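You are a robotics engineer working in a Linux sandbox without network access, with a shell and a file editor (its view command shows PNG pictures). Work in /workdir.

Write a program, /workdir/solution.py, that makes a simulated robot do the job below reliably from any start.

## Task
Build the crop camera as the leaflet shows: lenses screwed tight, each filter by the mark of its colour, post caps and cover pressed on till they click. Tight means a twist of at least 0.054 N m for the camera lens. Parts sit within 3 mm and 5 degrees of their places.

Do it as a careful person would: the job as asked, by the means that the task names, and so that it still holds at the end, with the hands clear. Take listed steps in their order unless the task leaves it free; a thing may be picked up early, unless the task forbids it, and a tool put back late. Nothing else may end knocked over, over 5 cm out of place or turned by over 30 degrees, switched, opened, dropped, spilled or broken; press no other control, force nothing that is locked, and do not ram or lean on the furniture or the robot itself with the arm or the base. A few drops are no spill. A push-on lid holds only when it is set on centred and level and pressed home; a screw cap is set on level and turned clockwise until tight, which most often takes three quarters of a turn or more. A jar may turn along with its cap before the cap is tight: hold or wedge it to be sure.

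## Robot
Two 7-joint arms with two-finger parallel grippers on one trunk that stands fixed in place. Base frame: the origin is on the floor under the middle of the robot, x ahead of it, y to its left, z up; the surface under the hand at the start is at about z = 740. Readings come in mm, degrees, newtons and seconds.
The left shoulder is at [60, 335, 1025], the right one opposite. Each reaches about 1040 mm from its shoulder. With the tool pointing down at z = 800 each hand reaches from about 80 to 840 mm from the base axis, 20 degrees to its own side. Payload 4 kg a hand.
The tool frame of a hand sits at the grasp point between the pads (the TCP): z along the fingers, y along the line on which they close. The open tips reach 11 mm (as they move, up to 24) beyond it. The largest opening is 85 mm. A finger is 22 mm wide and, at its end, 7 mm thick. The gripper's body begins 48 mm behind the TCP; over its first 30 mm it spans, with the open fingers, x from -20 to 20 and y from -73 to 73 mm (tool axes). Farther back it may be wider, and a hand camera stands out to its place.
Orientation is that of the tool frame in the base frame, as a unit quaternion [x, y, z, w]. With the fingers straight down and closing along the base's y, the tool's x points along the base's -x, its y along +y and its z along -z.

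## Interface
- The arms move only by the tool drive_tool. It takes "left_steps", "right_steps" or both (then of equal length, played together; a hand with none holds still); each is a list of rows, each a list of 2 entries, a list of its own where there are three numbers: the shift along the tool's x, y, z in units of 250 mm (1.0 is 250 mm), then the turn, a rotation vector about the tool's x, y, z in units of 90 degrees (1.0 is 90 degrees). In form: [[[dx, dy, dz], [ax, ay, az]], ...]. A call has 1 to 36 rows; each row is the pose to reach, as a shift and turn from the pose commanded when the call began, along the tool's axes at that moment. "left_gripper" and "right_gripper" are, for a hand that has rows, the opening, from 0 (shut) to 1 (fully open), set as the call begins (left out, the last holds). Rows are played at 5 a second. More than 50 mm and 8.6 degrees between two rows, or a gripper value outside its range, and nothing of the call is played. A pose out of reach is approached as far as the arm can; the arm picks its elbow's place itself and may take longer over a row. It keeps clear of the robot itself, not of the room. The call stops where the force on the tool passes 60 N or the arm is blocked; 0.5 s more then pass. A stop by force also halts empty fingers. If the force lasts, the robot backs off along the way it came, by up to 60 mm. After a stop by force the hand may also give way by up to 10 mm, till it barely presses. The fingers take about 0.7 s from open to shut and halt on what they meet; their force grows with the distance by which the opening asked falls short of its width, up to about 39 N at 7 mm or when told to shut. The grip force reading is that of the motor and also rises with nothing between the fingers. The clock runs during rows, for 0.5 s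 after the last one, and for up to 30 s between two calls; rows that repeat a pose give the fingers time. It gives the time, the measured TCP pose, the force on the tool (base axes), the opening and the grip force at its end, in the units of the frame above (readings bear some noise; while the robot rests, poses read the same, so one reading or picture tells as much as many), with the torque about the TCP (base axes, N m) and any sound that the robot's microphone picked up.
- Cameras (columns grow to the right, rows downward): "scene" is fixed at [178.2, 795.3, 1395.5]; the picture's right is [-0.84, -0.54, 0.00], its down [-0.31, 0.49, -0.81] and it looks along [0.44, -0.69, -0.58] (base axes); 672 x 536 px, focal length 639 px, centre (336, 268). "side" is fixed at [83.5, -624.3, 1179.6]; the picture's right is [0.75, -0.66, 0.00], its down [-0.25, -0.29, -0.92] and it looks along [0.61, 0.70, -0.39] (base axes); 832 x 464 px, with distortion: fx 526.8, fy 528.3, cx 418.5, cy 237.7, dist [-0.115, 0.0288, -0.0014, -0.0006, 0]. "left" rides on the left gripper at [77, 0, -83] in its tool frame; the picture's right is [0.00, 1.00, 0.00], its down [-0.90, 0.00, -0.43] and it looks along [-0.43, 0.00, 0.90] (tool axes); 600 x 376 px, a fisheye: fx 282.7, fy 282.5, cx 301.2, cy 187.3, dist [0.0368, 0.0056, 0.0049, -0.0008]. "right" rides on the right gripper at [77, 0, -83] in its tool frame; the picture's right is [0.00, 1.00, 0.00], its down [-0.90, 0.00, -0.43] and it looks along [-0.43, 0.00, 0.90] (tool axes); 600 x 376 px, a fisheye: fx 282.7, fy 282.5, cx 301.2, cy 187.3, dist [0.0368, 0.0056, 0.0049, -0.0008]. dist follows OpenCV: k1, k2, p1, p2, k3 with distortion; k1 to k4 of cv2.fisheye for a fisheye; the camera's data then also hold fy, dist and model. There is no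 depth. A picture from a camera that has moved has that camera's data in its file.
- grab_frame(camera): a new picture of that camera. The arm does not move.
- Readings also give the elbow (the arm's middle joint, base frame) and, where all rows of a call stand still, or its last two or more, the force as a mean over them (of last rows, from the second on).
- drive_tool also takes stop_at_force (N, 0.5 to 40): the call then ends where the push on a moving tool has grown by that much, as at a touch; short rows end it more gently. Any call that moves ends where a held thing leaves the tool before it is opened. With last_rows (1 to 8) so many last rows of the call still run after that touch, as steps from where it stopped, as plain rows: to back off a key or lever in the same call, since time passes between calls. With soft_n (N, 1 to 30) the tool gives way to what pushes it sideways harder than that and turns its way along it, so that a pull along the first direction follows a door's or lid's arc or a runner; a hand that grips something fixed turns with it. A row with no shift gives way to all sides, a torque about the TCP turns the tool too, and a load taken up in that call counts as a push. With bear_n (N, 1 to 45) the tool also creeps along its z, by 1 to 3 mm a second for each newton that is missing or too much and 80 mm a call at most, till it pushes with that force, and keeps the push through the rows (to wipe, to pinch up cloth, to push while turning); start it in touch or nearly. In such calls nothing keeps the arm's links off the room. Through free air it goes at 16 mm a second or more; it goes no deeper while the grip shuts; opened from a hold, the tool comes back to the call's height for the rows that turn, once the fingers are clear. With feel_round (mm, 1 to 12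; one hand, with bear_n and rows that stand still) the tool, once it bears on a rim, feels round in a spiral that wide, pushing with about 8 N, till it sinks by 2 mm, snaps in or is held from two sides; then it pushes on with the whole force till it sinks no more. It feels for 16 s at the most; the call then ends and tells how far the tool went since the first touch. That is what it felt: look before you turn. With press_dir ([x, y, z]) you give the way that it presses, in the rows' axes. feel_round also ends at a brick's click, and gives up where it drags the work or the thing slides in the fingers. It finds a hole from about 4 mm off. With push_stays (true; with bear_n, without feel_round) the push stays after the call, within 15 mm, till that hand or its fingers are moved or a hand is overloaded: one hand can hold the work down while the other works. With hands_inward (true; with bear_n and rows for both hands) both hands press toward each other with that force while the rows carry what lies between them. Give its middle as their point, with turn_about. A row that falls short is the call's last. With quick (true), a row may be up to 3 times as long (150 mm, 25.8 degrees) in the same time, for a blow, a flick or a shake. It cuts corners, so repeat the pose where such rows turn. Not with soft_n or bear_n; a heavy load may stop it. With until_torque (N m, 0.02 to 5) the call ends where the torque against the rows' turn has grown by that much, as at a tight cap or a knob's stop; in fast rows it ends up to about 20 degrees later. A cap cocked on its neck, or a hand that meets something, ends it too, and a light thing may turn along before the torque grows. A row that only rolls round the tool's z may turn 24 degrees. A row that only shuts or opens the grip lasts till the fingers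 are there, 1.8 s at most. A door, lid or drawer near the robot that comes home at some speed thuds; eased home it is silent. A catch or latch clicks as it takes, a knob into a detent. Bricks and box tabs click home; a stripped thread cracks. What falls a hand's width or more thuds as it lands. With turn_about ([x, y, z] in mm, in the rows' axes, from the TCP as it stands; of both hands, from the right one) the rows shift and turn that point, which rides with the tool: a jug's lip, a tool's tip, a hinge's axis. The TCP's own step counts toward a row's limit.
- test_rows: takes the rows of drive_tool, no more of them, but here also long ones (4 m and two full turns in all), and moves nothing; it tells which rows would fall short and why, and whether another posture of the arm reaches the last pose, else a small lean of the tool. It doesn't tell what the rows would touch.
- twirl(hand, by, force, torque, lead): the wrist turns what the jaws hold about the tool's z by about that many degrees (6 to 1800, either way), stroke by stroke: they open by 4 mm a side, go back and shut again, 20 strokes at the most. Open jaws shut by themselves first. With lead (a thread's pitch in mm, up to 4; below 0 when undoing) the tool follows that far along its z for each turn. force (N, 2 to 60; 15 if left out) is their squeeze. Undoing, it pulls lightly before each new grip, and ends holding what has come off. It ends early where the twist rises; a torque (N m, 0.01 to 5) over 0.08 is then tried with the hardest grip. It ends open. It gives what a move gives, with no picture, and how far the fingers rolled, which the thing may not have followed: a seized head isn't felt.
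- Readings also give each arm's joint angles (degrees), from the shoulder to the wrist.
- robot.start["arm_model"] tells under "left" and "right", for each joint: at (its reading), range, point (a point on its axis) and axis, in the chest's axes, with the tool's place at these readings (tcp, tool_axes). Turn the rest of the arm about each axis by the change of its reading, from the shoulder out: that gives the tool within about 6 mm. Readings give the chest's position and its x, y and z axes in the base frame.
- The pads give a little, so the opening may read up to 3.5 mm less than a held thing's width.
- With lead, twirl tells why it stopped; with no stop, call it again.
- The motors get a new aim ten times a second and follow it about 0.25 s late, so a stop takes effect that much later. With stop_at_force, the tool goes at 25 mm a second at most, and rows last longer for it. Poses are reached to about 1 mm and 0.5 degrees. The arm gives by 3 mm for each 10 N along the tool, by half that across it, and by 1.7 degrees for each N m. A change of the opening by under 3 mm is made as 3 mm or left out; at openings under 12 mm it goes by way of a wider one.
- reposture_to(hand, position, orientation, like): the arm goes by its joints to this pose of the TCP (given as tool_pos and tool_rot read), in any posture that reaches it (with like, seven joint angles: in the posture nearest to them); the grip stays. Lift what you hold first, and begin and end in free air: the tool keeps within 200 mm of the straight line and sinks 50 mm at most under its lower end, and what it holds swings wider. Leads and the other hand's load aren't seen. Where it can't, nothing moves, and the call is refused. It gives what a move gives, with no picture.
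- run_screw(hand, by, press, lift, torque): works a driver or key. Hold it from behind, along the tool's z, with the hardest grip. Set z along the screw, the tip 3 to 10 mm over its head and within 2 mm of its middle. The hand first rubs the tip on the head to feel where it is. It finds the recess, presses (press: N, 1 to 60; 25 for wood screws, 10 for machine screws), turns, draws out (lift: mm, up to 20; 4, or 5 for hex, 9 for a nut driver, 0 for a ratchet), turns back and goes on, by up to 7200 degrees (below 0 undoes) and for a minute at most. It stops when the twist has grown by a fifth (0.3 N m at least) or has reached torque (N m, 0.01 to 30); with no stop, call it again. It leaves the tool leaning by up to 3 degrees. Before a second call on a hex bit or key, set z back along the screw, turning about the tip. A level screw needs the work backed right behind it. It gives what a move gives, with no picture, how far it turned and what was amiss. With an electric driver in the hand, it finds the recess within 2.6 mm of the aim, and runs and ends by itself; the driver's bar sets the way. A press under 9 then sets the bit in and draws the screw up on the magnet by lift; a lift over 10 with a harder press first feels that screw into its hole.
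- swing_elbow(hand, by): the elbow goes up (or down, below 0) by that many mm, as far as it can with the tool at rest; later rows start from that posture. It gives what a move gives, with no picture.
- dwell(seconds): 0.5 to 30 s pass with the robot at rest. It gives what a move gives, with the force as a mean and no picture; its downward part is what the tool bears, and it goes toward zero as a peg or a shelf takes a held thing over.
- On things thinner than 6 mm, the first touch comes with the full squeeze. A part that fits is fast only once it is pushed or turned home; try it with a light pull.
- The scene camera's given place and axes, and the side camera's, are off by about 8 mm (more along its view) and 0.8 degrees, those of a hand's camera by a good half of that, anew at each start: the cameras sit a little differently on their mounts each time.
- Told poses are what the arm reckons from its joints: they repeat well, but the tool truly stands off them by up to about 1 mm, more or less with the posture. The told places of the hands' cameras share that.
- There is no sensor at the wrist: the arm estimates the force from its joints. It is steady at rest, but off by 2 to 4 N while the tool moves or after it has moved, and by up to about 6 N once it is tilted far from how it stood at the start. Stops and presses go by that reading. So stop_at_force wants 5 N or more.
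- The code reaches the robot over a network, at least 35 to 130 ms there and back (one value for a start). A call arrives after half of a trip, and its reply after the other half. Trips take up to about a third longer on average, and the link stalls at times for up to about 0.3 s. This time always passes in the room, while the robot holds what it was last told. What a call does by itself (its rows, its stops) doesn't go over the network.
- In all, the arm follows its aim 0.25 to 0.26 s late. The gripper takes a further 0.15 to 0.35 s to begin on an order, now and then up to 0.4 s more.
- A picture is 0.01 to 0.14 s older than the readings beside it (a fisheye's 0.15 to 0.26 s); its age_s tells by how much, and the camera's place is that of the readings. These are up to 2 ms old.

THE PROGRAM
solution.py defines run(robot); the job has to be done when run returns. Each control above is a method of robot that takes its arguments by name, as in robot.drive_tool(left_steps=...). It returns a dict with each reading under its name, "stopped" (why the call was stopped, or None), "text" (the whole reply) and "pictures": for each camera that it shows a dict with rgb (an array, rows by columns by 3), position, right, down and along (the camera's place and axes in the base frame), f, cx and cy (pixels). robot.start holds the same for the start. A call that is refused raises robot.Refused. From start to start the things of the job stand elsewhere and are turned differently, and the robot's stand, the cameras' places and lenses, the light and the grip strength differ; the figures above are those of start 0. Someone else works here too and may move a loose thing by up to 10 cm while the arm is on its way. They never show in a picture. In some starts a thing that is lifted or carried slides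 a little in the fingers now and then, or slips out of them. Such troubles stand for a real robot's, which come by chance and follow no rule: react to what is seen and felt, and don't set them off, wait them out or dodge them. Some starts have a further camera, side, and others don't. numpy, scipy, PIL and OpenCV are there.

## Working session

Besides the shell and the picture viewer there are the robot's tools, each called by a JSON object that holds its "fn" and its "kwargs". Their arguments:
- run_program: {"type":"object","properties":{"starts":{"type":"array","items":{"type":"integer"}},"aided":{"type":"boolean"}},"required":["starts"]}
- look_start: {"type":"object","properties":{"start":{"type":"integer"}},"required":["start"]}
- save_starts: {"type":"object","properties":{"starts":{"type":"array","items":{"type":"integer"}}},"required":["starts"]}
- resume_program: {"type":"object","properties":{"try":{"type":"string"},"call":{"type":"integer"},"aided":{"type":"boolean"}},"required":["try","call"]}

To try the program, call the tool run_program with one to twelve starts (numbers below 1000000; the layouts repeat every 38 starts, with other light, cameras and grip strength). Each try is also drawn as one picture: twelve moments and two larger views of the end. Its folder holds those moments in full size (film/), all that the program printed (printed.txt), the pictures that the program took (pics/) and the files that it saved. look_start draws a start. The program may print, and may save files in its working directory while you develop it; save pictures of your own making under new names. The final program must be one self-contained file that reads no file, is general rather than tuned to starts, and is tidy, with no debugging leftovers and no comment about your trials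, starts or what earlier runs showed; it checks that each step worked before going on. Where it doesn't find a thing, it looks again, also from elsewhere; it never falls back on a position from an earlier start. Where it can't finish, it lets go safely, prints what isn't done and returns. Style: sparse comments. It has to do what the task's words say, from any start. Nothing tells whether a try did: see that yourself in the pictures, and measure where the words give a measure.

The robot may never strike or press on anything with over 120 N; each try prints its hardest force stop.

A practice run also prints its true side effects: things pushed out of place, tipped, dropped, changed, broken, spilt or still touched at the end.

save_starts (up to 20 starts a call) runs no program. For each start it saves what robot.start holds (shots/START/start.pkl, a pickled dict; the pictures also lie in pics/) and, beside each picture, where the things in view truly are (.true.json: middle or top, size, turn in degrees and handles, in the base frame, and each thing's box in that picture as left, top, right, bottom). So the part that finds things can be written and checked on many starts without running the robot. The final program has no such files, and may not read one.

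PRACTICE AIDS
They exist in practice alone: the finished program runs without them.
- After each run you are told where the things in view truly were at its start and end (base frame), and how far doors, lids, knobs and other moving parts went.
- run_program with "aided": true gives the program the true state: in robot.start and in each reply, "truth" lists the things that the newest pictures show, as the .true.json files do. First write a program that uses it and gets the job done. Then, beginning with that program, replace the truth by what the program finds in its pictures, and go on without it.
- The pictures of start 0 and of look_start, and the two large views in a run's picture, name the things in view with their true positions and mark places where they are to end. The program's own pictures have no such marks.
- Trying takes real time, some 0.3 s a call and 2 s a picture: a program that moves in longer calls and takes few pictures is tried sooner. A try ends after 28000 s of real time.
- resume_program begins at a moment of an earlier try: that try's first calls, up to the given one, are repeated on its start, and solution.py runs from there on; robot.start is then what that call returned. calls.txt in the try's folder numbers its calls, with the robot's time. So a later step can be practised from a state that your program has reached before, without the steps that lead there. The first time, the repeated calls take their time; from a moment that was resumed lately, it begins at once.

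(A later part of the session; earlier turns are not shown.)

```bash
cd /workdir; cat src/f_job.py
```

```text
# ---------------------------------------------------------------- the job

STOCK = {COVER: 1, RACK: 1, BOARD: 1, MOUNT: 1, TRAY: 1, **dict.fromkeys(FILTERS.values(), 1), CAP: 2, LENS: 4}
# Height of each part's middle over the jig's plate, as set down and once it is home.
SEATS = {BOARD: (16.8, 16.8), MOUNT: (23, 23), CAP: (36, 35), LENS: (36.5, 33.5), COVER: (31.5, 29.5),
         **dict.fromkeys(FILTERS.values(), (42, 42))}
OUTLOOKS = ((0, 12, 490, 230), (90, 15, 600, 300), (180, 20, 720, 260))


def apart(a, b):
    """How far two poses differ, with a degree counted as a millimetre."""
    return norm(spot(a) - spot(b)) + np.degrees(np.arccos(np.clip(
        ((a[..., :3, :3] * b[..., :3, :3]).sum((-1, -2)) - 1) / 2, -1, 1)))


class Job:
    def __init__(self, robot):
        self.arms = [Arm(robot, side) for side in ("left", "right")]
        self.busy = None
        self.built, self.loose = [], []
        self.on_table = None

    @property
    def frame(self):
        return self.built[1].pose

    def things(self, without=None):
        return [thing for thing in self.built + self.loose if thing is not without]

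    def missing(self, shape):
        return STOCK[shape] - sum(thing.shape is shape for thing in self.things())

    def terrain(self, skip=None):
        return Terrain(self.things(), skip, TABLE if self.built else TABLE + 60)

    def use(self, arm):
        if self.busy not in (None, arm):
            self.park(self.busy)
        self.busy = arm
        return arm

    def park(self, arm):
        place = np.array([380, 450 * arm.sign, 1000])
        twist = np.clip(arm.twist(arm.aim), -120, 120)
        arm.travel(at(place, down(heading(place - arm.shoulder) + 180 + twist)), self.terrain())

    def nearest_arm(self, point):
        return self.use(min(self.arms, key=lambda arm: max(norm(point - arm.shoulder), 700) - (arm is self.busy)))

    # looking

    def look_around(self, round_=0):
        views = []
        for arm in sorted(self.arms, key=lambda arm: arm is not self.busy):
            for yaw, pitch, x, y in OUTLOOKS:
                attitude = down(arm.sign * (yaw + 20 * (round_ % 2)), pitch)
                eye = np.array([x, y * arm.sign, 1060]) - (round_ % 3) * np.array([15, 60 * arm.sign, 20])
                self.use(arm).travel(at(eye - spot(attitude @ CAMERA), attitude), self.terrain(), 85)
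                views.append((arm, arm.look()))
        return views

    def look_at(self, arm, point, height, twist):
        terrain = self.terrain()
        self.use(arm).travel(arm.overlook(point, height, twist, terrain), terrain, 85)
        return arm.look()

    def get_bearings(self, round_):
        """Finds the jig, calibrates both hand cameras on it and then finds everything else."""
        self.built, self.loose = [], []
        for arm in self.arms:
            arm.offset = np.eye(4)
        taken = self.look_around(round_)
        views = [view for _, view in taken]
        self.on_table = table_top(views)
        jig = find_long(JIG, views, [], self.on_table)
        if not jig:
            raise Trouble("the jig is not found")
        if jig.pose[:2, 1] @ jig.position[:2] < 0:
            jig.pose = jig.pose @ turn(Z * 180)
        self.loose = [thing for thing in [find_leaflet(views)] if thing]
        for arm in sorted(self.arms, key=lambda arm: arm is not self.busy):
            twists = np.array([110, 0, -110]) * np.copysign(1, arm.twist(arm.aim))
            close = [self.look_at(arm, jig.position, height, twist) for height, twist in zip((230, 190, 220), twists)]
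            arm.offset, jig = camera_offset(close + [view for owner, view in taken if owner is arm], jig)
            note("calibrated", arm.side, spot(arm.offset), turn_of(arm.offset), jig)  # dev
            taken += [(arm, view) for view in close]
        self.built = [jig, Thing(BACK, jig.pose)]
        self.take_stock([View(view.picture, view.tool, view.opening, arm.offset) for arm, view in taken])

    def take_stock(self, views, area=BENCH_AREA):
        """Searches the pictures for the things whose place is not known."""
        for shape in STOCK:
            missing = self.missing(shape)
            if missing > 0 and shape.round:
                self.loose += find_small(shape, views, self.things(), self.on_table, missing, area)
            elif missing > 0:
                self.loose += [thing for thing in [find_long(shape, views, self.things(), self.on_table, area)] if thing]
        note("stock", *self.loose)  # dev

    def update(self, things, views):
        """Measures things anew and forgets those that are gone."""
        for thing in things:
            again = remeasure(thing, nearest_views(views, thing, 2), self.things(thing))
            note("update", again, views=views)  # dev
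            if again.quality > 0.25:
                thing.pose, thing.quality = again.pose, again.quality
            else:
                self.loose.remove(thing)

    def survey(self, round_):
        views = [view for _, view in self.look_around(round_)]
        self.update([thing for thing in self.loose if thing.shape in STOCK], views)
        self.take_stock(views)

    def search(self, arm, point):
        """Looks round a point from two sides for whatever is missing."""
        twist = np.clip(arm.twist(arm.aim), -140, 140)
        views = [self.look_at(arm, point, 240, turned) for turned in (twist, twist - np.copysign(100, twist))]
        self.update([thing for thing in self.loose if thing.shape in LEAD and norm(thing.position - point) < 160
                     and max(view.share_seen(thing) for view in views) > 0.9], views)
        self.take_stock(views, (point[:2] - 280, point[:2] + 280))
        for shape in (shape for shape in LEAD if self.missing(shape) and self.built[0].near(Thing(shape, shift(point)), 60)):
            self.loose += [thing for thing in [find_fallen(shape, views, self.things(), point)] if thing]
            note("fallen", self.loose[-1], views=views)  # dev

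    def inspect(self, arm, part, views):
        """Takes a close look at a part and its neighbours; if it has gone, searches round about."""
        self.update([thing for thing in self.loose if thing is part or (
            thing.shape in LEAD and thing.near(part, 40) and views[0].share_seen(thing) > 0.9)], views)
        note("evidence", evidence(part, views[0], self.things()))  # dev
        if part in self.loose and evidence(part, views[0], self.things()) < 0.17:
            self.loose.remove(part)
        if part not in self.loose:
            self.search(arm, part.position)
            raise Trouble(f"the {part.shape.name} is not where it was")

    def measure_work(self, view, load=()):
        """Finds the camera under construction again, as this arm sees it."""
        for group, play in ((self.built, 2.5), (self.built[1:], 0.4)):
            result = fit(group, [view], (play, play, 0.2, 0.05, 0.05, play / 5), self.things() + list(load), 2 + play)
            if result.quality > 0.25:
                motion = on_jig(result.motion @ self.frame) @ inverse(self.frame)
                for thing in group:
                    thing.pose = motion @ thing.pose
            note("work", result.quality, result.count, Thing(JIG, self.frame))  # dev
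        note(draw=self.built, views=[view], others=self.things() + list(load))  # dev

    def measure_load(self, arm, view):
        if arm.opening < arm.width - 4:
            raise Trouble(f"the {arm.load.shape.name} slipped out")
        found = find_load(arm.load.moved(view.tool), view, self.things())
        note("load", found, "change", spot(inverse(view.tool) @ found.pose) - arm.load.position, views=[view])  # dev
        if found.quality > 0.3:
            arm.load = found.moved(inverse(view.tool))
        return arm.load.moved(view.tool)

    # handling

    def plan_grasp(self, parts, seat, preference):
        """The part and grasp that lead to the seat, or else to a better place on the table."""
        plans = []
        for detour, part in product((0, 5), parts):
            if min((plan[0] for plan in plans), default=np.inf) > 6 or not detour:
                terrain = self.terrain(part)
                goals = (table_goals(part, terrain, self.on_table, self.arms) if detour
                         else seat_goals(part.shape, self.frame @ seat))
                grasp = choose_grasp(self.arms, part, goals, terrain, preference)
                plans.append((grasp.cost + detour - part.quality, part, grasp))
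                note("plan", detour, grasp.cost, grasp.arm and grasp.arm.side, grasp.pose)  # dev
        cost, part, grasp = min(plans, key=lambda plan: plan[0])
        if not np.isfinite(cost):
            self.loose = [thing for thing in self.loose if thing not in parts]
            raise Trouble(f"no way to take the {part.shape.name}")
        return part, grasp

    def approach(self, parts, seat):
        """Brings a hand over one of the parts, having looked at that part from two places."""
        part, grasp = self.plan_grasp(parts, seat, lambda arm, poses: 0.5 * (arm is not self.busy))
        arm = self.use(grasp.arm)
        twist = np.clip(arm.twist(grasp.pose), -140, 140)
        views = [self.look_at(arm, part.position, 145 if part.shape.round else 190, twist)]
        self.inspect(arm, part, views)
        for _ in range(4):
            first = grasp
            _, grasp = self.plan_grasp([part], seat, lambda other, poses: 3 * (other is not first.arm) + np.minimum(
                np.maximum(apart(poses, first.pose) - 20, 0) / 15, 3))
            before, arm = part.pose, self.use(grasp.arm)
            terrain = self.terrain()
            arm.travel(arm.in_reach(terrain.hover(grasp.pose, grasp.opening)), terrain, 85)
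            self.inspect(arm, part, [arm.look()] + views)
            if norm(part.position - spot(before)) < 3 and angle(part.pose[:3, 2], before[:3, 2]) < 7:
                pivot = swing(before[:3, 2], part.pose[:3, 2]) if part.shape.round else part.pose @ inverse(before)
                motion = turn(Z * turn_of(pivot)[2]) @ shift(-spot(before))
                return part, grasp._replace(pose=shift(part.position[:2], before[2, 3]) @ motion @ grasp.pose)
        raise Trouble(f"cannot get over the {part.shape.name}")

    def pick(self, parts, seat):
        part, (_, arm, goal, width, opening) = self.approach(parts, seat)
        arm.grip(opening)
        arm.move(raised(goal, 22), 15, rest=1)
        if arm.creep(goal) > 2.5:
            raise Trouble(f"the fingers do not get down round the {part.shape.name}")
        arm.grip(0)
        if not -3.5 < arm.opening - width < 7:
            arm.grip(opening)
            raise Trouble(f"the {part.shape.name} is not in the fingers")
        self.loose.remove(part)
        flush = arm.opening < width + 0.7 and not part.shape.round
        arm.load = Thing(part.shape, squared(part.shape, inverse(arm.pose) @ part.pose, 30 if flush else 9))
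        arm.width = width
        arm.drive([raised(goal, height) for height in (4, 9, 16, 26, 38, 38, 38)])
        self.measure_load(arm, arm.look())
        return arm

    def choose(self, arm, goals):
        terrain = self.terrain()
        for leeway in (0, 1.2):
            cost, goal = choose_goal(arm, arm.load.shape, arm.load.pose, arm.width, goals, terrain, arm.aim, leeway=leeway)
            if goal is not None:
                break
        note("goal", cost, goal @ inverse(arm.load.pose) if goal is not None else None)  # dev
        return goal

    def let_go(self, arm):
        """Opens and draws back. Returns the part where it was left."""
        part, arm.load = arm.load.moved(arm.pose), None
        arm.grip(arm.width + (7 if arm.width < 40 else 14))
        arm.drive(arm.line([raised(arm.aim, 45)], 10))
        return part

    def put_down(self, arm):
        for _ in range(3):
            goal = self.choose(arm, table_goals(arm.load.moved(arm.aim), self.terrain(), self.on_table, self.arms))
            if goal is None:
                raise Trouble(f"nowhere to put the {arm.load.shape.name}")
            hover = shift(Z * 20) @ goal @ inverse(arm.load.pose)
            arm.travel(hover, self.terrain())
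            self.measure_load(arm, arm.look())
            if apart(shift(Z * 20) @ goal @ inverse(arm.load.pose), hover) < 12:
                break
        arm.move(shift(Z * 15) @ goal @ inverse(arm.load.pose))
        arm.creep(shift(Z * -6) @ goal @ inverse(arm.load.pose), 5)
        part = self.let_go(arm)
        note("DETOUR", part.shape.name)  # dev
        part.handled = True
        self.loose.append(part)

    def line_up(self, arm, seat):
        """Brings the held part just over its seat. Returns the tool's pose with the part seated, or None."""
        shape = arm.load.shape
        for _ in range(4):
            goal = self.choose(arm, seat_goals(shape, self.frame @ seat))
            if goal is None:
                return None
            local = inverse(self.frame) @ goal

            def tool(height):
                return shift(Z * height) @ self.frame @ local @ inverse(arm.load.pose)

            arm.travel(tool(LEAD[shape] + 22), self.terrain())
            for height in (LEAD[shape] + 6, LEAD[shape] + 4):
                before = tool(0)
                view = arm.look()
                self.measure_work(view, [self.measure_load(arm, view)])
                if apart(tool(0), before) > 10:
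                    break
                arm.move(tool(height), 10, rest=2)
            else:
                return tool(0)
        raise Trouble(f"the {shape.name} does not stay put in the fingers")

    def set_in(self, arm, seat):
        """Lowers the held part into its seat, unless the grip does not allow that."""
        shape = arm.load.shape
        slack = {LENS: 0.7, COVER: 3}.get(shape, 2.2)
        for _ in range(3):
            tool = self.line_up(arm, seat)
            if tool is None:
                return False
            for force in (6, 11):
                arm.creep(shift(Z * -5) @ tool, force, 2)
                note("down", arm.pose[2, 3] - tool[2, 3])  # dev
                if arm.pose[2, 3] - tool[2, 3] < slack:
                    return True
            caught = arm.feel(3, 12)
            note("felt", spot(arm.pose) - spot(tool))  # dev
            if arm.pose[2, 3] - tool[2, 3] < (5 if caught else slack):
                return True
            arm.move(shift(Z * (LEAD[shape] + 22)) @ at(spot(arm.pose), tool), 8)
        raise Trouble(f"the {shape.name} does not go in")

    def check_seat(self, arm, part):
        """Makes sure by sight that a part sits where it should; one that is a little cocked is pressed down."""
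        arm.move(arm.aim, opening=85, rest=4)
        view, twist = arm.look(), np.clip(arm.twist(arm.aim), -140, 140)
        for turned in (twist, twist - np.copysign(90, twist), None):
            self.measure_work(view)
            found = refine(part, [view], (2, 2, 2, 3, 3, 2), self.things(part), 4)
            note("check", found, found.position - part.position, views=[view])  # dev
            tilt = angle(found.pose[:3, 2], Z)
            if found.quality > 0.2 and norm(found.position - part.position) < 4:
                if tilt < (12 if part.shape is LENS else 4):
                    return True
                self.press(arm, part, 12)
            note("UNSURE")  # dev
            if turned is not None:
                view = self.look_at(arm, part.position, 150, turned)
        return False

    def recover(self):
        """Gets the working hand clear and empty, and looks for what it may have lost."""
        arm = self.busy
        arm.aim = arm.pose
        lost = arm.load and arm.opening < arm.width - 4
        if lost:
            lost, arm.load = arm.load.moved(arm.pose), None
        if not arm.load:
            arm.grip(arm.opening + 6)
        if arm.pose[2, 3] < TABLE + 110:
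            arm.move(arm.in_reach(raised(arm.pose, 40)), 12)
        if arm.load:
            self.put_down(arm)
        if lost:
            self.search(arm, np.r_[lost.position[:2], TABLE])

    def persist(self, step, tries):
        """Runs a step until it works."""
        for round_ in range(tries):
            try:
                if round_:
                    self.recover()
                return step(round_)
            except Trouble as trouble:
                note("TROUBLE", str(trouble))  # dev
                last = trouble
        raise last

    # the steps

    def fit_part(self, shape, place):
        seat = shift(place, 0, SEATS[shape][0])

        def attempt(round_):
            if round_ % 4 == 3 or round_ and self.missing(shape) or all(thing.shape is not shape for thing in self.loose):
                self.survey(round_)
            for _ in range(4):
                parts = [thing for thing in self.loose if thing.shape is shape]
                if not parts:
                    raise Trouble(f"the {shape.name} is not found")
                arm = self.pick(parts, seat)
                if self.set_in(arm, seat):
                    break
                self.put_down(arm)
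            else:
                raise Trouble(f"no grip is found that brings the {shape.name} to its place")
            self.let_go(arm)
            part = Thing(shape, self.frame @ seat)
            self.built.append(part)
            if not self.check_seat(arm, part):
                self.built.remove(part)
                self.search(arm, part.position)
                raise Trouble(f"the {shape.name} does not sit in its place")
            return part

        return self.persist(attempt, 9)

    def press(self, arm, part, force):
        """Presses on a part with the shut fingertips, up to that force or until something clicks."""
        twist = np.clip(arm.twist(arm.aim), -140, 140)
        pose = arm.upright(part.position + Z * part.shape.top, twist, 0)
        arm.travel(shift(Z * 20) @ pose, self.terrain(), 0)
        arm.creep(shift(Z * -6) @ pose, step=2)
        push = arm.force[2] - 1
        while not arm.clicked and arm.force[2] - push < force and arm.pose[2, 3] > pose[2, 3] - 8:
            arm.move(shift(Z * -3.5) @ arm.aim, 1.5, rest=1)
        arm.move(shift(Z * 25) @ pose, 8)

    def press_home(self, part):
        def attempt(round_):
            if not any(arm.clicked for arm in self.arms):
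                self.press(self.nearest_arm(part.position), part, 50)
            if not any(arm.clicked for arm in self.arms):
                raise Trouble(f"the {part.shape.name} does not click")

        self.persist(attempt, 3)
        part.pose = part.pose @ shift(Z * np.diff(SEATS[part.shape]))
        for arm in self.arms:
            arm.clicked = False

    def tighten(self, lens):
        """Runs a lens down its thread in long strokes, then twists it tight."""
        strokes = [0, 1, 2, 3]

        def attempt(round_):
            arm = self.nearest_arm(lens.position)

            def pose(twist, depth):
                tip = apply(self.frame, inverse(self.frame)[:3] @ lens.pose[:, 3] * (1, 1, 0)) + Z * (SEATS[LENS][0] + 2 - depth)
                return arm.upright(tip, twist, 18)

            def slant(twist):
                """How far the fingers are from closing across the mount, where they have most room."""
                return abs(wrap(2 * (yaw_of(pose(twist, 0)) - heading(self.frame[:, 0])))) / 2

            start = min(range(100, 156, 5), key=lambda twist: sum(50 < slant(twist - k) < 76 for k in (0, 255)))
            arm.travel(shift(Z * 30) @ pose(start, 0), self.terrain(), 50)
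            self.measure_work(arm.look())
            arm.move(shift(Z * 14) @ pose(start, 0), opening=24, rest=3)
            while strokes:
                self.take_lens(arm, pose(start, 0.7 * strokes.pop(0)))
                arm.spin(255, 0.7)
                arm.grip(23)
                arm.move(shift(Z * 12) @ arm.aim)
                if strokes:
                    arm.spin(-255)
            last = min(range(-70, 111, 5), key=lambda twist: slant(twist - 40))
            for _ in range(6):
                arm.spin(wrap(arm.twist(arm.aim)) - last)
                self.take_lens(arm, pose(last, 2.8), None)
                reply = arm.call("twirl", hand=arm.side, by=80, force=15, torque=0.15, lead=1)
                arm.aim = arm.pose
                arm.move(shift(Z * 14) @ arm.aim)
                if "rose to the torque" in reply["text"]:
                    return
            raise Trouble("a lens does not come tight")

        self.persist(attempt, 3)
        lens.pose = lens.pose @ shift(Z * np.diff(SEATS[LENS]))

    @staticmethod
    def take_lens(arm, pose, squeeze=15.5):
        arm.move(shift(Z * 12) @ pose)
        if arm.creep(pose, 8, 4) > 3:
            raise Trouble("the fingers do not get down round a lens")
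        if squeeze:
            arm.grip(squeeze)
            if abs(arm.opening - LENS.width) > 1.3:
                arm.grip(26)
                raise Trouble("a lens is not in the fingers")

    def read_bands(self, board):
        """The colour of the board's mark at each port."""
        def attempt(round_):
            arm = self.nearest_arm(board.position)
            twist = np.clip(arm.twist(arm.aim) + 70 * round_ * -np.sign(arm.twist(arm.aim)), -140, 140)
            view = self.look_at(arm, board.position, 170, twist)
            self.measure_work(view)
            marks = read_marks(board, [view])
            order = max(permutations(range(4)), key=lambda rows: marks[rows, range(4)].sum())
            note("marks", marks.round(2).tolist(), order)  # dev
            if np.sort(marks[order, range(4)])[1] < 0.3:
                raise Trouble("the colour marks cannot be read")
            return [list(BANDS.values())[row] for row in order]

        return self.persist(attempt, 4)

    def build(self, todo):
        self.persist(self.get_bearings, 4)
        bands = self.read_bands(self.fit_part(BOARD, 0))
        todo.remove("board")
        self.fit_part(MOUNT, 0)
        todo.remove("lens mount")
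        for post in POSTS:
            self.press_home(self.fit_part(CAP, post))
        todo.remove("post caps")
        for port in PORTS:
            self.tighten(self.fit_part(LENS, port))
        todo.remove("lenses")
        for port, tint in zip(PORTS, bands):
            self.fit_part(FILTERS[tint], port)
        todo.remove("filters")
        self.press_home(self.fit_part(COVER, 0))
        todo.remove("cover")


def run(robot):
    job = Job(robot)
    todo = ["board", "lens mount", "post caps", "lenses", "filters", "cover"]
    try:
        job.build(todo)
    except Trouble as trouble:
        print(f"Stopped: {trouble}. Not done: {', '.join(todo)}.")
    try:
        if todo:
            job.recover()
        job.park(job.busy)
    except Trouble as trouble:
        print(f"The hand could not be cleared: {trouble}.")
```

```bash
cd /workdir; cat src/z_dev.py; cat tools/dr.py; cat tools/lg.sh tools/ev.sh tools/build.py tools/ed.py; ls runs; ls tools exp
```

```text
# ---- development logging
import pickle, time, traceback, os
np.set_printoptions(precision=1, suppress=True, linewidth=220)
_D = dict(n=0, shots=[], truth=[], draws=[], t=0, log=None, job=None, events=[])


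LIMIT = 1700
DROPS = False


def _log(*a):
    if _D["log"] is None:
        _D["log"] = open("log.txt", "w")
    print(*a, file=_D["log"], flush=True)


def _f(v, k=1):
    return ",".join("%.*f" % (k, a) for a in np.ravel(v))


def _thing(th):
    key = {"board": "board", "lens mount": "mount", "cover": "cover", "post cap": "cap", "lens": "camera lens", "jig": "back"}.get(
        th.shape.name, "filter" if "filter" in th.shape.name else "??")
    c = apply(th.pose, np.array([0, 0, 4.7 if th.shape is BOARD else 18 if th.shape is JIG else 0]))
    ts = sorted([t for t in _D["truth"] if key in t["name"]], key=lambda t: norm(c - t["centre"]))
    s = "<%s q%.2f %s t%.0f y%.0f" % (th.shape.name, th.quality, _f(c), angle(th.pose[:3, 2], Z),
                                     heading(-th.pose[:, 2] if th.shape.round else th.pose[:, 0]))
    if ts:
        s += " | ERR %s t%d y%d" % (_f(c - ts[0]["centre"]), ts[0]["tilt"], ts[0]["yaw"])
    return s + ">"


def _fmt(a):
    if isinstance(a, Thing):
        return _thing(a)
    if isinstance(a, np.ndarray) and a.shape == (4, 4):
        return "[%s yaw %.0f tilt %.0f roll %.0f]" % (_f(spot(a)), yaw_of(a), angle(a[:3, 2], -Z), np.degrees(np.arcsin(a[2, 1])))
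    if isinstance(a, np.ndarray):
        return _f(a, 2)
    return "%.2f" % a if isinstance(a, float) else str(a)


def note(*a, views=None, draw=None, others=()):
    if a:
        _log("   ", ("\n      " if a[0] == "stock" else " ").join(_fmt(x) for x in a), "S%d" % (len(_D["shots"]) - 1) if views else "")
        if a[0] in ("TROUBLE", "UNSURE", "DETOUR"):
            _D["events"].append("#%d %s" % (_D["n"], " ".join(a)))
    draw = draw or [x for x in a if isinstance(x, Thing)]
    if (views or a[:1] == ("stock",)) and draw:
        pack = lambda ts: [(t.shape.name, t.pose.copy(), t.quality) for t in ts]
        _D["draws"].append(dict(shot=len(_D["shots"]) - 1, tag=a[0] if a else "work", things=pack(draw),
                                others=pack([o for o in (others or _D["job"].things()) if o not in draw])))


_call = Arm.call


def _logged(self, name, **kw):
    _D["n"] += 1
    try:
        r = _call(self, name, **kw)
    except Trouble as e:
        _log("#%d" % _D["n"], self.side[0], name, "REFUSED", e)
        raise
    _D["t"] = r["time"]
    if r["time"] > LIMIT:
        raise RuntimeError("time limit")
    extra = [l.split("; the commanded")[0].replace("the force on the tool changed by as much as was asked", "force") for l in r["text"].split("\n")
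             if not any(k in l for k in ("_tool_pos", "_tool_rot", "_force:", "_torque:", "_opening:", "joint angles", "_elbow", "chest ",
                                         "mean force", "finger_force", "allow a turn", "time:", "truth", "so far"))]
    _D["low"] = min(_D.get("low", 9999), self.elbow[2])
    who = [f.name for f in traceback.extract_stack()[:-1] if f.name not in ("drive", "call", "play")][-2:]
    _log("#%d %.0fs" % (_D["n"], r["time"]), self.side[0], "/".join(who), len(kw.get(self.side + "_steps", [])), _fmt(self.pose), "F", _f(self.force, 0),
         "op", self.opening, "q %s e%.0f" % (_f(self.joints, 0), self.elbow[2]) if who[-1] in ("travel", "spin") else "",
         "T%.2f" % r[self.side + "_torque"][2] if who[-1] == "spin" or name == "twirl" else "", extra or "")
    return r


def _look(self):
    _D["n"] += 1
    r = self.robot.grab_frame(camera=self.side)
    tr = r.get("truth") or []
    names = [(t["name"], np.array(t["centre"])) for t in tr]
    _D["truth"] = tr
    _D["shots"].append(dict(pic=r["pictures"][self.side], p=spot(self.pose), R=self.pose[:3, :3], op=self.opening, q=self.joints,
                            truth=tr, hand=self.side, off=self.offset, n=_D["n"], tag=traceback.extract_stack()[-2].name))
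    return View(r["pictures"][self.side], self.pose, self.opening, self.offset)


Arm.call = _logged
Arm.look = _look
_init = Job.__init__


def _job_init(self, robot):
    _init(self, robot)
    _D["job"] = self


Job.__init__ = _job_init
_run = run
_drive, _fit_part = Arm.drive, Job.fit_part


def _dropping(self, poses, opening=None, **options):
    names = [f.name for f in traceback.extract_stack()]
    if _D.get("drop") and self.load and names[-3:-1] == ["line_up", "travel"] and "put_down" not in names:
        left = norm(spot(np.array(poses)) - spot(poses[-1]))
        k = int(np.argmax(left <= _D.pop("drop")))
        if k > 1:
            _drive(self, poses[:k - 1])
        _drive(self, poses[max(k - 1, 0):k + 2], self.opening + 15)
        self.grip(0)
        raise Trouble("DROP " + self.load.shape.name)
    return _drive(self, poses, opening, **options)


def _fit_dropping(self, shape, place):
    rng = _D.setdefault("rng", np.random.default_rng(int(abs(self.frame[:2, 3].sum() * 1000))))
    if rng.random() < (DROPS[0] if shape.round else DROPS[1]):
        _D["drop"] = rng.uniform(1, 70)
    return _fit_part(self, shape, place)


def _collect(self, todo):
    self.persist(self.get_bearings, 4)
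    steps = [(BOARD, 0), (MOUNT, 0)] + [(CAP, p) for p in POSTS] + [(LENS, p) for p in PORTS] + list(zip(FILTERS.values(), PORTS)) + [(COVER, 0)]
    persist = self.persist
    self.persist = lambda step, tries: persist(step, min(tries, 4))
    for shape, place in steps:
        try:
            part = self.fit_part(shape, place)
            if shape in (CAP, COVER):
                self.press_home(part)
        except Trouble as e:
            note("TROUBLE", "SKIPPED " + shape.name)
            if shape in (BOARD, MOUNT):
                return
            self.recover()


if DROPS:
    Arm.drive, Job.fit_part, Job.build = _dropping, _fit_dropping, _collect


def run(robot):
    t0 = time.time()
    try:
        _run(robot)
    except Exception:
        _log(traceback.format_exc())
        print(traceback.format_exc()[-150:])
    finally:
        for s in _D["shots"]:
            s["pic"] = dict(s["pic"], rgb=cv2.imencode(".png", s["pic"]["rgb"])[1])
        pickle.dump(dict(shots=_D["shots"], draws=_D["draws"]), open("shots.pkl", "wb"))
        _log("END sim %.0f real %.0f cpu %.0f elbow %.0f" % (_D["t"], time.time() - t0, time.process_time(), _D.get("low", 0)), _D["events"])
exec(open('/workdir/tools/dv.py').read())
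SH={s.name:s for s in [JIG,BACK,BOARD,MOUNT,COVER,CAP,LENS,RACK,TRAY,LEAFLET,*FILTERS.values()]}
def load(run):
    D=pickle.load(open(f'/workdir/runs/{run}/shots.pkl','rb'))
    for s in D['shots']: s['pic']['rgb']=cv2.imdecode(s['pic']['rgb'],1)
    return D
def unpack(ts): return [Thing(SH[n],p,q) for n,p,q in ts]
def vw(D,i,off=None):
    s=D['shots'][i];return mkview(s,s['off'] if off is None else off)
if __name__=='__main__':
    # dr.py run cols size item...   item = shot[:tag] or shot:raw or shot:full
    D=load(sys.argv[1]);cols=int(sys.argv[2]);size=int(sys.argv[3]);ims=[]
    for it in sys.argv[4:]:
        i,_,tag=it.partition(':');i=int(i);v=vw(D,i)
        if tag=='raw': im=cv2.resize(v.picture['rgb'],(size,size*376//600),interpolation=cv2.INTER_CUBIC);cv2.putText(im,str(i),(2,11),0,0.4,(255,255,0),1);ims.append(im);continue
        ds=[d for d in D['draws'] if d['shot']==i and (tag in('','full') or d['tag']==tag)]
        if tag=='full':
            ims.append(overlay(v,unpack(ds[-1]['things']+ds[-1]['others']),size=(size,size*376//600),full=True,text=str(i)));continue
        for d in ds:
            if tag or d['tag']!='work':
                ts=unpack(d['things']);ims.append(overlay(v,ts,[o for o in unpack(d['others']) if o.shape is not ts[0].shape or norm(o.position-ts[0].position)>12],size,text='%d %s q%.2f'%(i,d['tag'],ts[0].quality)))
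    save('/workdir/v/a.png',tile(ims,cols))
#!/bin/bash
# lg.sh run from to : compact log between call numbers
awk -v a=$2 -v b=$3 '/^#/{n=substr($1,2)+0} n>=a && n<=b' /workdir/runs/$1/log.txt | grep -v "^      <" | grep -v "^    stock" | sed -e 's/ q  *$//' -e 's/ q  \[/ [/' -e 's/<jig q0.00 [^|]*|/</' -e 's/stopped in row/stop/' -e 's/ (\(left\|right\) hand)//' | cut -c1-${4:-190}
#!/bin/bash
for d in /workdir/runs/$1*; do echo "== $(basename $d) $(tail -1 $d/log.txt | sed -e "s/'//g" -e 's/TROUBLE //g' -e 's/the //g' -e 's/; commanded pose is now measured one//g' -e 's/ arm: stopped in row [0-9]* (\(left\|right\) hand)//g' -e 's/real [0-9]* //' | cut -c5-${2:-900})"; done
import sys,glob
final='final' in sys.argv
s=''.join(open(f).read() for f in sorted(glob.glob('/workdir/src/[a-y]_*.py')))
if final: s=''.join(l for l in s.splitlines(True) if not l.rstrip().endswith('# dev'))
else:
    s+=open('/workdir/src/z_dev.py').read()
    for a in sys.argv[1:]:
        import re;s=re.sub(r'(?m)^%s = .*$'%a.split('=')[0],a.replace('=',' = ',1),s)
compile(s,'solution.py','exec')
open('/workdir/solution.py','w').write(s)
print(len(s.splitlines()),'lines')
def sub(f,a,b,n=1):
    f='/workdir/src/'+f if '/' not in f else f
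    s=open(f).read(); assert s.count(a)>=1,(f,a); assert n==0 or s.count(a)==1,('many',f,a); open(f,'w').write(s.replace(a,b))
def between(f,a,b,new):
    f='/workdir/src/'+f if '/' not in f else f
    s=open(f).read(); i=s.index(a); j=s.index(b,i+1) if b else len(s); open(f,'w').write(s[:i]+new+s[j:])
003_start0
004_start0
005_start0
006_start0
007_start0
008_start0
009_start0
010_start0
011_start0
012_start0
013_start38
013_start39
013_start40
013_start41
013_start42
013_start43
014_start0
014_start4
014_start6
015_start0
015_start4
015_start6
016_start0
016_start4
016_start6
017_start0
017_start15
017_start4
018_start0
018_start15
018_start21
018_start3
018_start33
018_start4
019_start12
019_start13
019_start17
019_start19
019_start26
019_start29
019_start7
019_start9
020_start1
020_start10
020_start11
020_start14
020_start16
020_start18
020_start2
020_start20
020_start22
020_start33
020_start5
020_start8
exp:
base.py
drops.pkl
e1.py
e2.py
e3.py
e4.py
e5.py
e6.py
e7.py
first_018_start0.pkl
first_018_start15.pkl
first_018_start21.pkl
first_018_start3.pkl
first_018_start33.pkl
first_018_start4.pkl
first_019_start12.pkl
first_019_start13.pkl
first_019_start17.pkl
first_019_start19.pkl
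first_019_start26.pkl
first_019_start29.pkl
first_019_start7.pkl
first_019_start9.pkl
first_020_start1.pkl
first_020_start10.pkl
first_020_start11.pkl
first_020_start14.pkl
first_020_start16.pkl
first_020_start18.pkl
first_020_start2.pkl
first_020_start20.pkl
first_020_start22.pkl
first_020_start33.pkl
first_020_start5.pkl
first_020_start8.pkl

tools:
build.py
c1.py
c2.py
c3.py
c4.py
c5.py
dr.py
drops.py
dv.py
ed.py
ev.sh
g1.py
g2.py
g3.py
g4.py
g5.py
k1.py
lg.sh
mont.py
s1.py
s2.py
seats.py
sh.py
t1.py
t10.py
t2.py
t3.py
t4.py
t5.py
t6.py
t7.py
t8.py
t9.py
truths.py
vis.py
```

```bash
cd /workdir; cat tools/dv.py; cat tools/drops.py; cat tools/seats.py; ls runs/020_start22; tools/ev.sh 020 1200
```

```text
import sys,pickle,glob,time,json
import numpy as np,cv2
np.set_printoptions(precision=2,suppress=True,linewidth=200)
import os
for _f in sorted(glob.glob('/workdir/src/[a-y]_*.py')): exec(compile(open(_f).read(),_f,'exec'))
def save(f,im): cv2.imwrite(f,np.ascontiguousarray(im[...,::-1]))
def tile(ims,cols):
    h=max(i.shape[0] for i in ims);w=max(i.shape[1] for i in ims);W=np.zeros((h*((len(ims)+cols-1)//cols),w*cols,3),np.uint8)
    for k,i in enumerate(ims): W[k//cols*h:k//cols*h+i.shape[0],k%cols*w:k%cols*w+i.shape[1]]=i
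    return W
COL={0:(0,0,0),BLUE:(60,110,200),DARK:(45,45,45),GREY:(125,125,125),WHITE:(255,255,255),WOOD:(160,120,70),GREEN:(0,200,0),RED:(255,0,0),PURPLE:(170,0,255),YELLOW:(255,255,0),ORANGE:(255,140,0),OTHER:(0,255,255)}
def labim(l):
    im=np.zeros(l.shape+(3,),np.uint8)
    for k,c in COL.items(): im[l==k]=c
    return im
def mkview(s,off=np.eye(4)):
    T=np.eye(4);T[:3,:3]=s['R'];T[:3,3]=s['p']
    return View(s['pic'],T,s['op'],off)
def overlay(view,things,others=(),size=300,pad=10,text='',gamma=0.75,full=False):
    pts,*rest=view.outline(things,others)
    allp=view.pixels(np.vstack([t.hull for t in things]))
    lo=np.maximum(allp.min(0)-pad,0);hi=np.minimum(allp.max(0)+pad,[600,376])
    if full: lo,hi=np.zeros(2),np.array([600,376.])
    ext=np.maximum(hi-lo,10);sz=np.array([size,size] if np.isscalar(size) else size);sc=(sz/ext).min();lo=(lo+hi)/2-sz/sc/2
    im=cv2.warpAffine(np.clip(view.rgb,0,255),np.array([[1/sc,0,lo[0]],[0,1/sc,lo[1]]]),tuple(int(v) for v in sz),flags=cv2.INTER_CUBIC|cv2.WARP_INVERSE_MAP)
    im=((np.clip(im,0,255)/255)**gamma*255).astype(np.uint8)
    if len(pts):
        n,o,tr=view.find_edges(pts,*rest,1.5)
        for p,e,t in zip(view.pixels(pts),o,tr):
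            cv2.circle(im,tuple(np.round((p-lo)*sc).astype(int)),1,(255,0,0) if t<0.1 or abs(e)>0.9 else (0,255,0) if t>0.5 else (255,255,0),-1)
    cv2.putText(im,text,(2,11),0,0.4,(255,255,255),1)
    return im
# drops.py runs... : where dropped parts came to rest; builds exp/drops.pkl
exec(open('/workdir/tools/dr.py').read().split("if __name__")[0])
import re
KEY={"board": "board", "lens mount": "mount", "cover": "cover", "post cap": "cap", "lens": "camera lens"}
cases=[]
for run in sys.argv[1:]:
    D=pickle.load(open(f'/workdir/runs/{run}/shots.pkl','rb'));S=D['shots']
    end=open(f'/workdir/runs/{run}/log.txt').read().strip().split('\n')[-1]
    for n in re.findall(r"'#(\d+) TROUBLE (?:[^']*left the tool|DROP)[^']*'",end):
        n=int(n);k=[i for i,s in enumerate(S) if s['n']>n]
        if len(k)<2: continue
        k=k[0]
        ds=[d for d in D['draws'] if d['shot']<k and d['tag'] in('load','update')]
        d=ds[-1];name=d['things'][0][0];known=unpack(d['others'])
        if d['tag']=='update': known=[t for t in known if norm(t.position-spot(d['things'][0][1]))>5]
        fr=[t for t in known if t.shape is BACK][0].pose
        key=KEY.get(name,'filter');new=[]
        for s in S[k:k+2]:
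            for t in s['truth']:
                if key in t['name'] and all(norm(o.position-t['centre'])>9 or KEY.get(o.shape.name,'filter' if 'filter' in o.shape.name else '')!=key for o in known) and t not in new: new.append(t)
        loc=[apply(inverse(fr),np.array(t['centre'])) for t in new]
        print(len(cases),run[4:],'#%d'%n,'S%d'%k,name,['u%.0f v%.0f z%.0f t%d'%(*c,t['tilt']) for c,t in zip(loc,new)])
        cases.append(dict(run=run,n=n,k=k,shots=S[k:k+2],name=name,known=[(t.shape.name,t.pose,t.quality) for t in known],truth=new))
pickle.dump(cases,open('/workdir/exp/drops.pkl','wb'))
import re,sys,glob
for f in sorted(sum((glob.glob(f'/workdir/runs/{a}*/log.txt') for a in sys.argv[1:]),[])):
    L=open(f).read().split('\n');print('==',f.split('/')[-2]);load=work=None;out='';n=0
    for l in L:
        m=re.match(r'\s+load <(.*?) q([\d.]+) \S+ t(\d+) \S+(?: \| ERR (\S+) t(\d+))?',l)
        if m: load=m.groups()
        m=re.match(r'\s+work (\S+).*ERR (\S+)',l)
        if m: work=m.groups()
        if 'set_in/creep' in l: tilt=re.search(r'tilt (\d+)',l).group(1);num=l.split()[0]
        if l.startswith('    down'):
            if out: print(out)
            n+=1
            if n>22: out='';break
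            out='%-5s %-8s T%-2s q%s E%s t%s W%s down %s'%(num,load[0][:8],tilt,load[1],load[3],load[4],work[1][:-4] if work else '',l.split()[1])
        if 'set_in/feel' in l: out+=' went '+re.search(r'touch: (\[.*?\])',l).group(1).replace(' ','')+('S' if 'sank' in l else '-')
        if l.startswith('    felt'): out+=' f'+l.split(',')[-1]
        m=re.match(r'\s+check <(.*?) q([\d.]+) \S+ t(\d+) \S+(?: \| ERR (\S+) t(\d+))?',l)
        if m: out+=' | q%s t%s/%s'%(m.group(2),m.group(3),m.group(5))
    if out: print(out)
calls.txt
film
film.png
log.txt
pics
printed.txt
shots.pkl
solution.py
== 020_start1 sim 1158 cpu 136 elbow 1034 [#60 right: held thing left tool, #98 UNSURE, #101 UNSURE, #103 UNSURE, #107 lens mount does not sit in its place, #115 lens mount is not where it was, #146 DETOUR lens mount, #190 UNSURE, #193 UNSURE, #195 UNSURE, #199 post cap does not sit in its place, #202 no way to take post cap, #226 post cap is not where it was, #264 UNSURE, #267 UNSURE, #269 UNSURE, #273 post cap does not sit in its place, #298 UNSURE, #300 UNSURE, #302 UNSURE, #306 post cap does not sit in its place, #330 UNSURE, #332 UNSURE, #334 UNSURE, #338 post cap does not sit in its place, #348 post cap is not where it was, #374 post cap is not where it was, #395 DETOUR post cap, #437 left: held thing left tool, #449 post cap is not where it was, #466 DETOUR post cap, #482 cannot get over post cap, #525 UNSURE, #527 UNSURE, #529 UNSURE, #533 post cap does not sit in its place, #534 no way to take post cap, #549 post cap is not found, #565 post cap is not found, #583 no way to take post cap, #600 post cap is not found]
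== 020_start10 sim 963 cpu 64 elbow 1066 [#131 lens is not where it was, #152 UNSURE, #154 UNSURE, #321 cannot get over lens, #339 DETOUR lens]
== 020_start11 sim 1074 cpu 78 elbow 946 [#62 left: held thing left tool, #164 DETOUR lens, #350 DETOUR lens, #417 right: held thing left tool, #527 DETOUR cover]
== 020_start14 sim 1700 cpu 146 elbow 896 [#133 lens is not where it was, #140 lens is not where it was, #166 lens is not where it was, #199 DETOUR lens, #276 DETOUR lens, #334 no way to take lens, #361 lens is not where it was, #454 lens is not where it was, #472 DETOUR lens, #621 right: held thing left tool, #643 DETOUR yellow filter, #659 DETOUR yellow filter, #675 DETOUR yellow filter, #691 DETOUR yellow filter, #691 no grip is found that brings yellow filter to its place, #709 DETOUR yellow filter, #725 DETOUR yellow filter, #742 DETOUR yellow filter, #758 DETOUR yellow filter, #758 no grip is found that brings yellow filter to its place, #791 DETOUR yellow filter, #807 DETOUR yellow filter, #823 DETOUR yellow filter, #839 DETOUR yellow filter, #839 no grip is found that brings yellow filter to its place, #857 DETOUR yellow filter, #873 DETOUR yellow filter, #913 DETOUR cover]
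== 020_start16 sim 882 cpu 58 elbow 991 [#103 post cap is not where it was, #325 DETOUR lens, #452 yellow filter is not where it was]
== 020_start18 sim 327 cpu 38 elbow 1145 [#37 left: held thing left tool, #43 no way to take board, #58 board is not found, #74 board is not found, #90 board is not found, #106 board is not found, #122 board is not found, #138 board is not found, #154 board is not found]
== 020_start2 sim 1165 cpu 81 elbow 986 [#141 UNSURE, #143 UNSURE, #145 UNSURE, #149 post cap does not sit in its place, #166 DETOUR post cap, #194 UNSURE, #197 UNSURE, #199 UNSURE, #203 post cap does not sit in its place, #220 DETOUR post cap, #446 DETOUR lens, #613 right: force on tool passed its limit at 60 N (readings are from after stop)]
== 020_start20 sim 1434 cpu 94 elbow 1137 [#129 lens is not where it was, #208 UNSURE, #210 UNSURE, #212 UNSURE, #216 lens does not sit in its place, #256 lens does not go in, #263 DETOUR lens, #302 lens does not go in, #309 DETOUR lens, #361 lens does not go in, #368 DETOUR lens, #421 lens does not go in, #428 DETOUR lens, #482 lens does not go in, #489 DETOUR lens, #542 lens does not go in, #549 DETOUR lens, #603 lens does not go in, #610 DETOUR lens, #663 lens does not go in, #670 DETOUR lens]
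== 020_start22 sim 1700 cpu 142 elbow 987 [#219 lens does not go in, #226 DETOUR lens, #523 cover does not go in, #530 DETOUR cover, #577 cover does not go in, #584 DETOUR cover, #628 cover does not go in, #635 DETOUR cover, #695 cover does not go in, #702 DETOUR cover, #746 cover does not go in, #756 DETOUR cover, #800 cover does not go in, #807 DETOUR cover]
== 020_start33 sim 837 cpu 37 elbow 1101 [#149 UNSURE, #152 UNSURE, #265 DETOUR lens, #345 a lens does not come tight, #380 a lens does not come tight, #415 a lens does not come tight]
== 020_start5 sim 890 cpu 56 elbow 867 [#315 DETOUR lens]
== 020_start8 sim 959 cpu 64 elbow 879 [#39 board is not found, #341 DETOUR lens]
```

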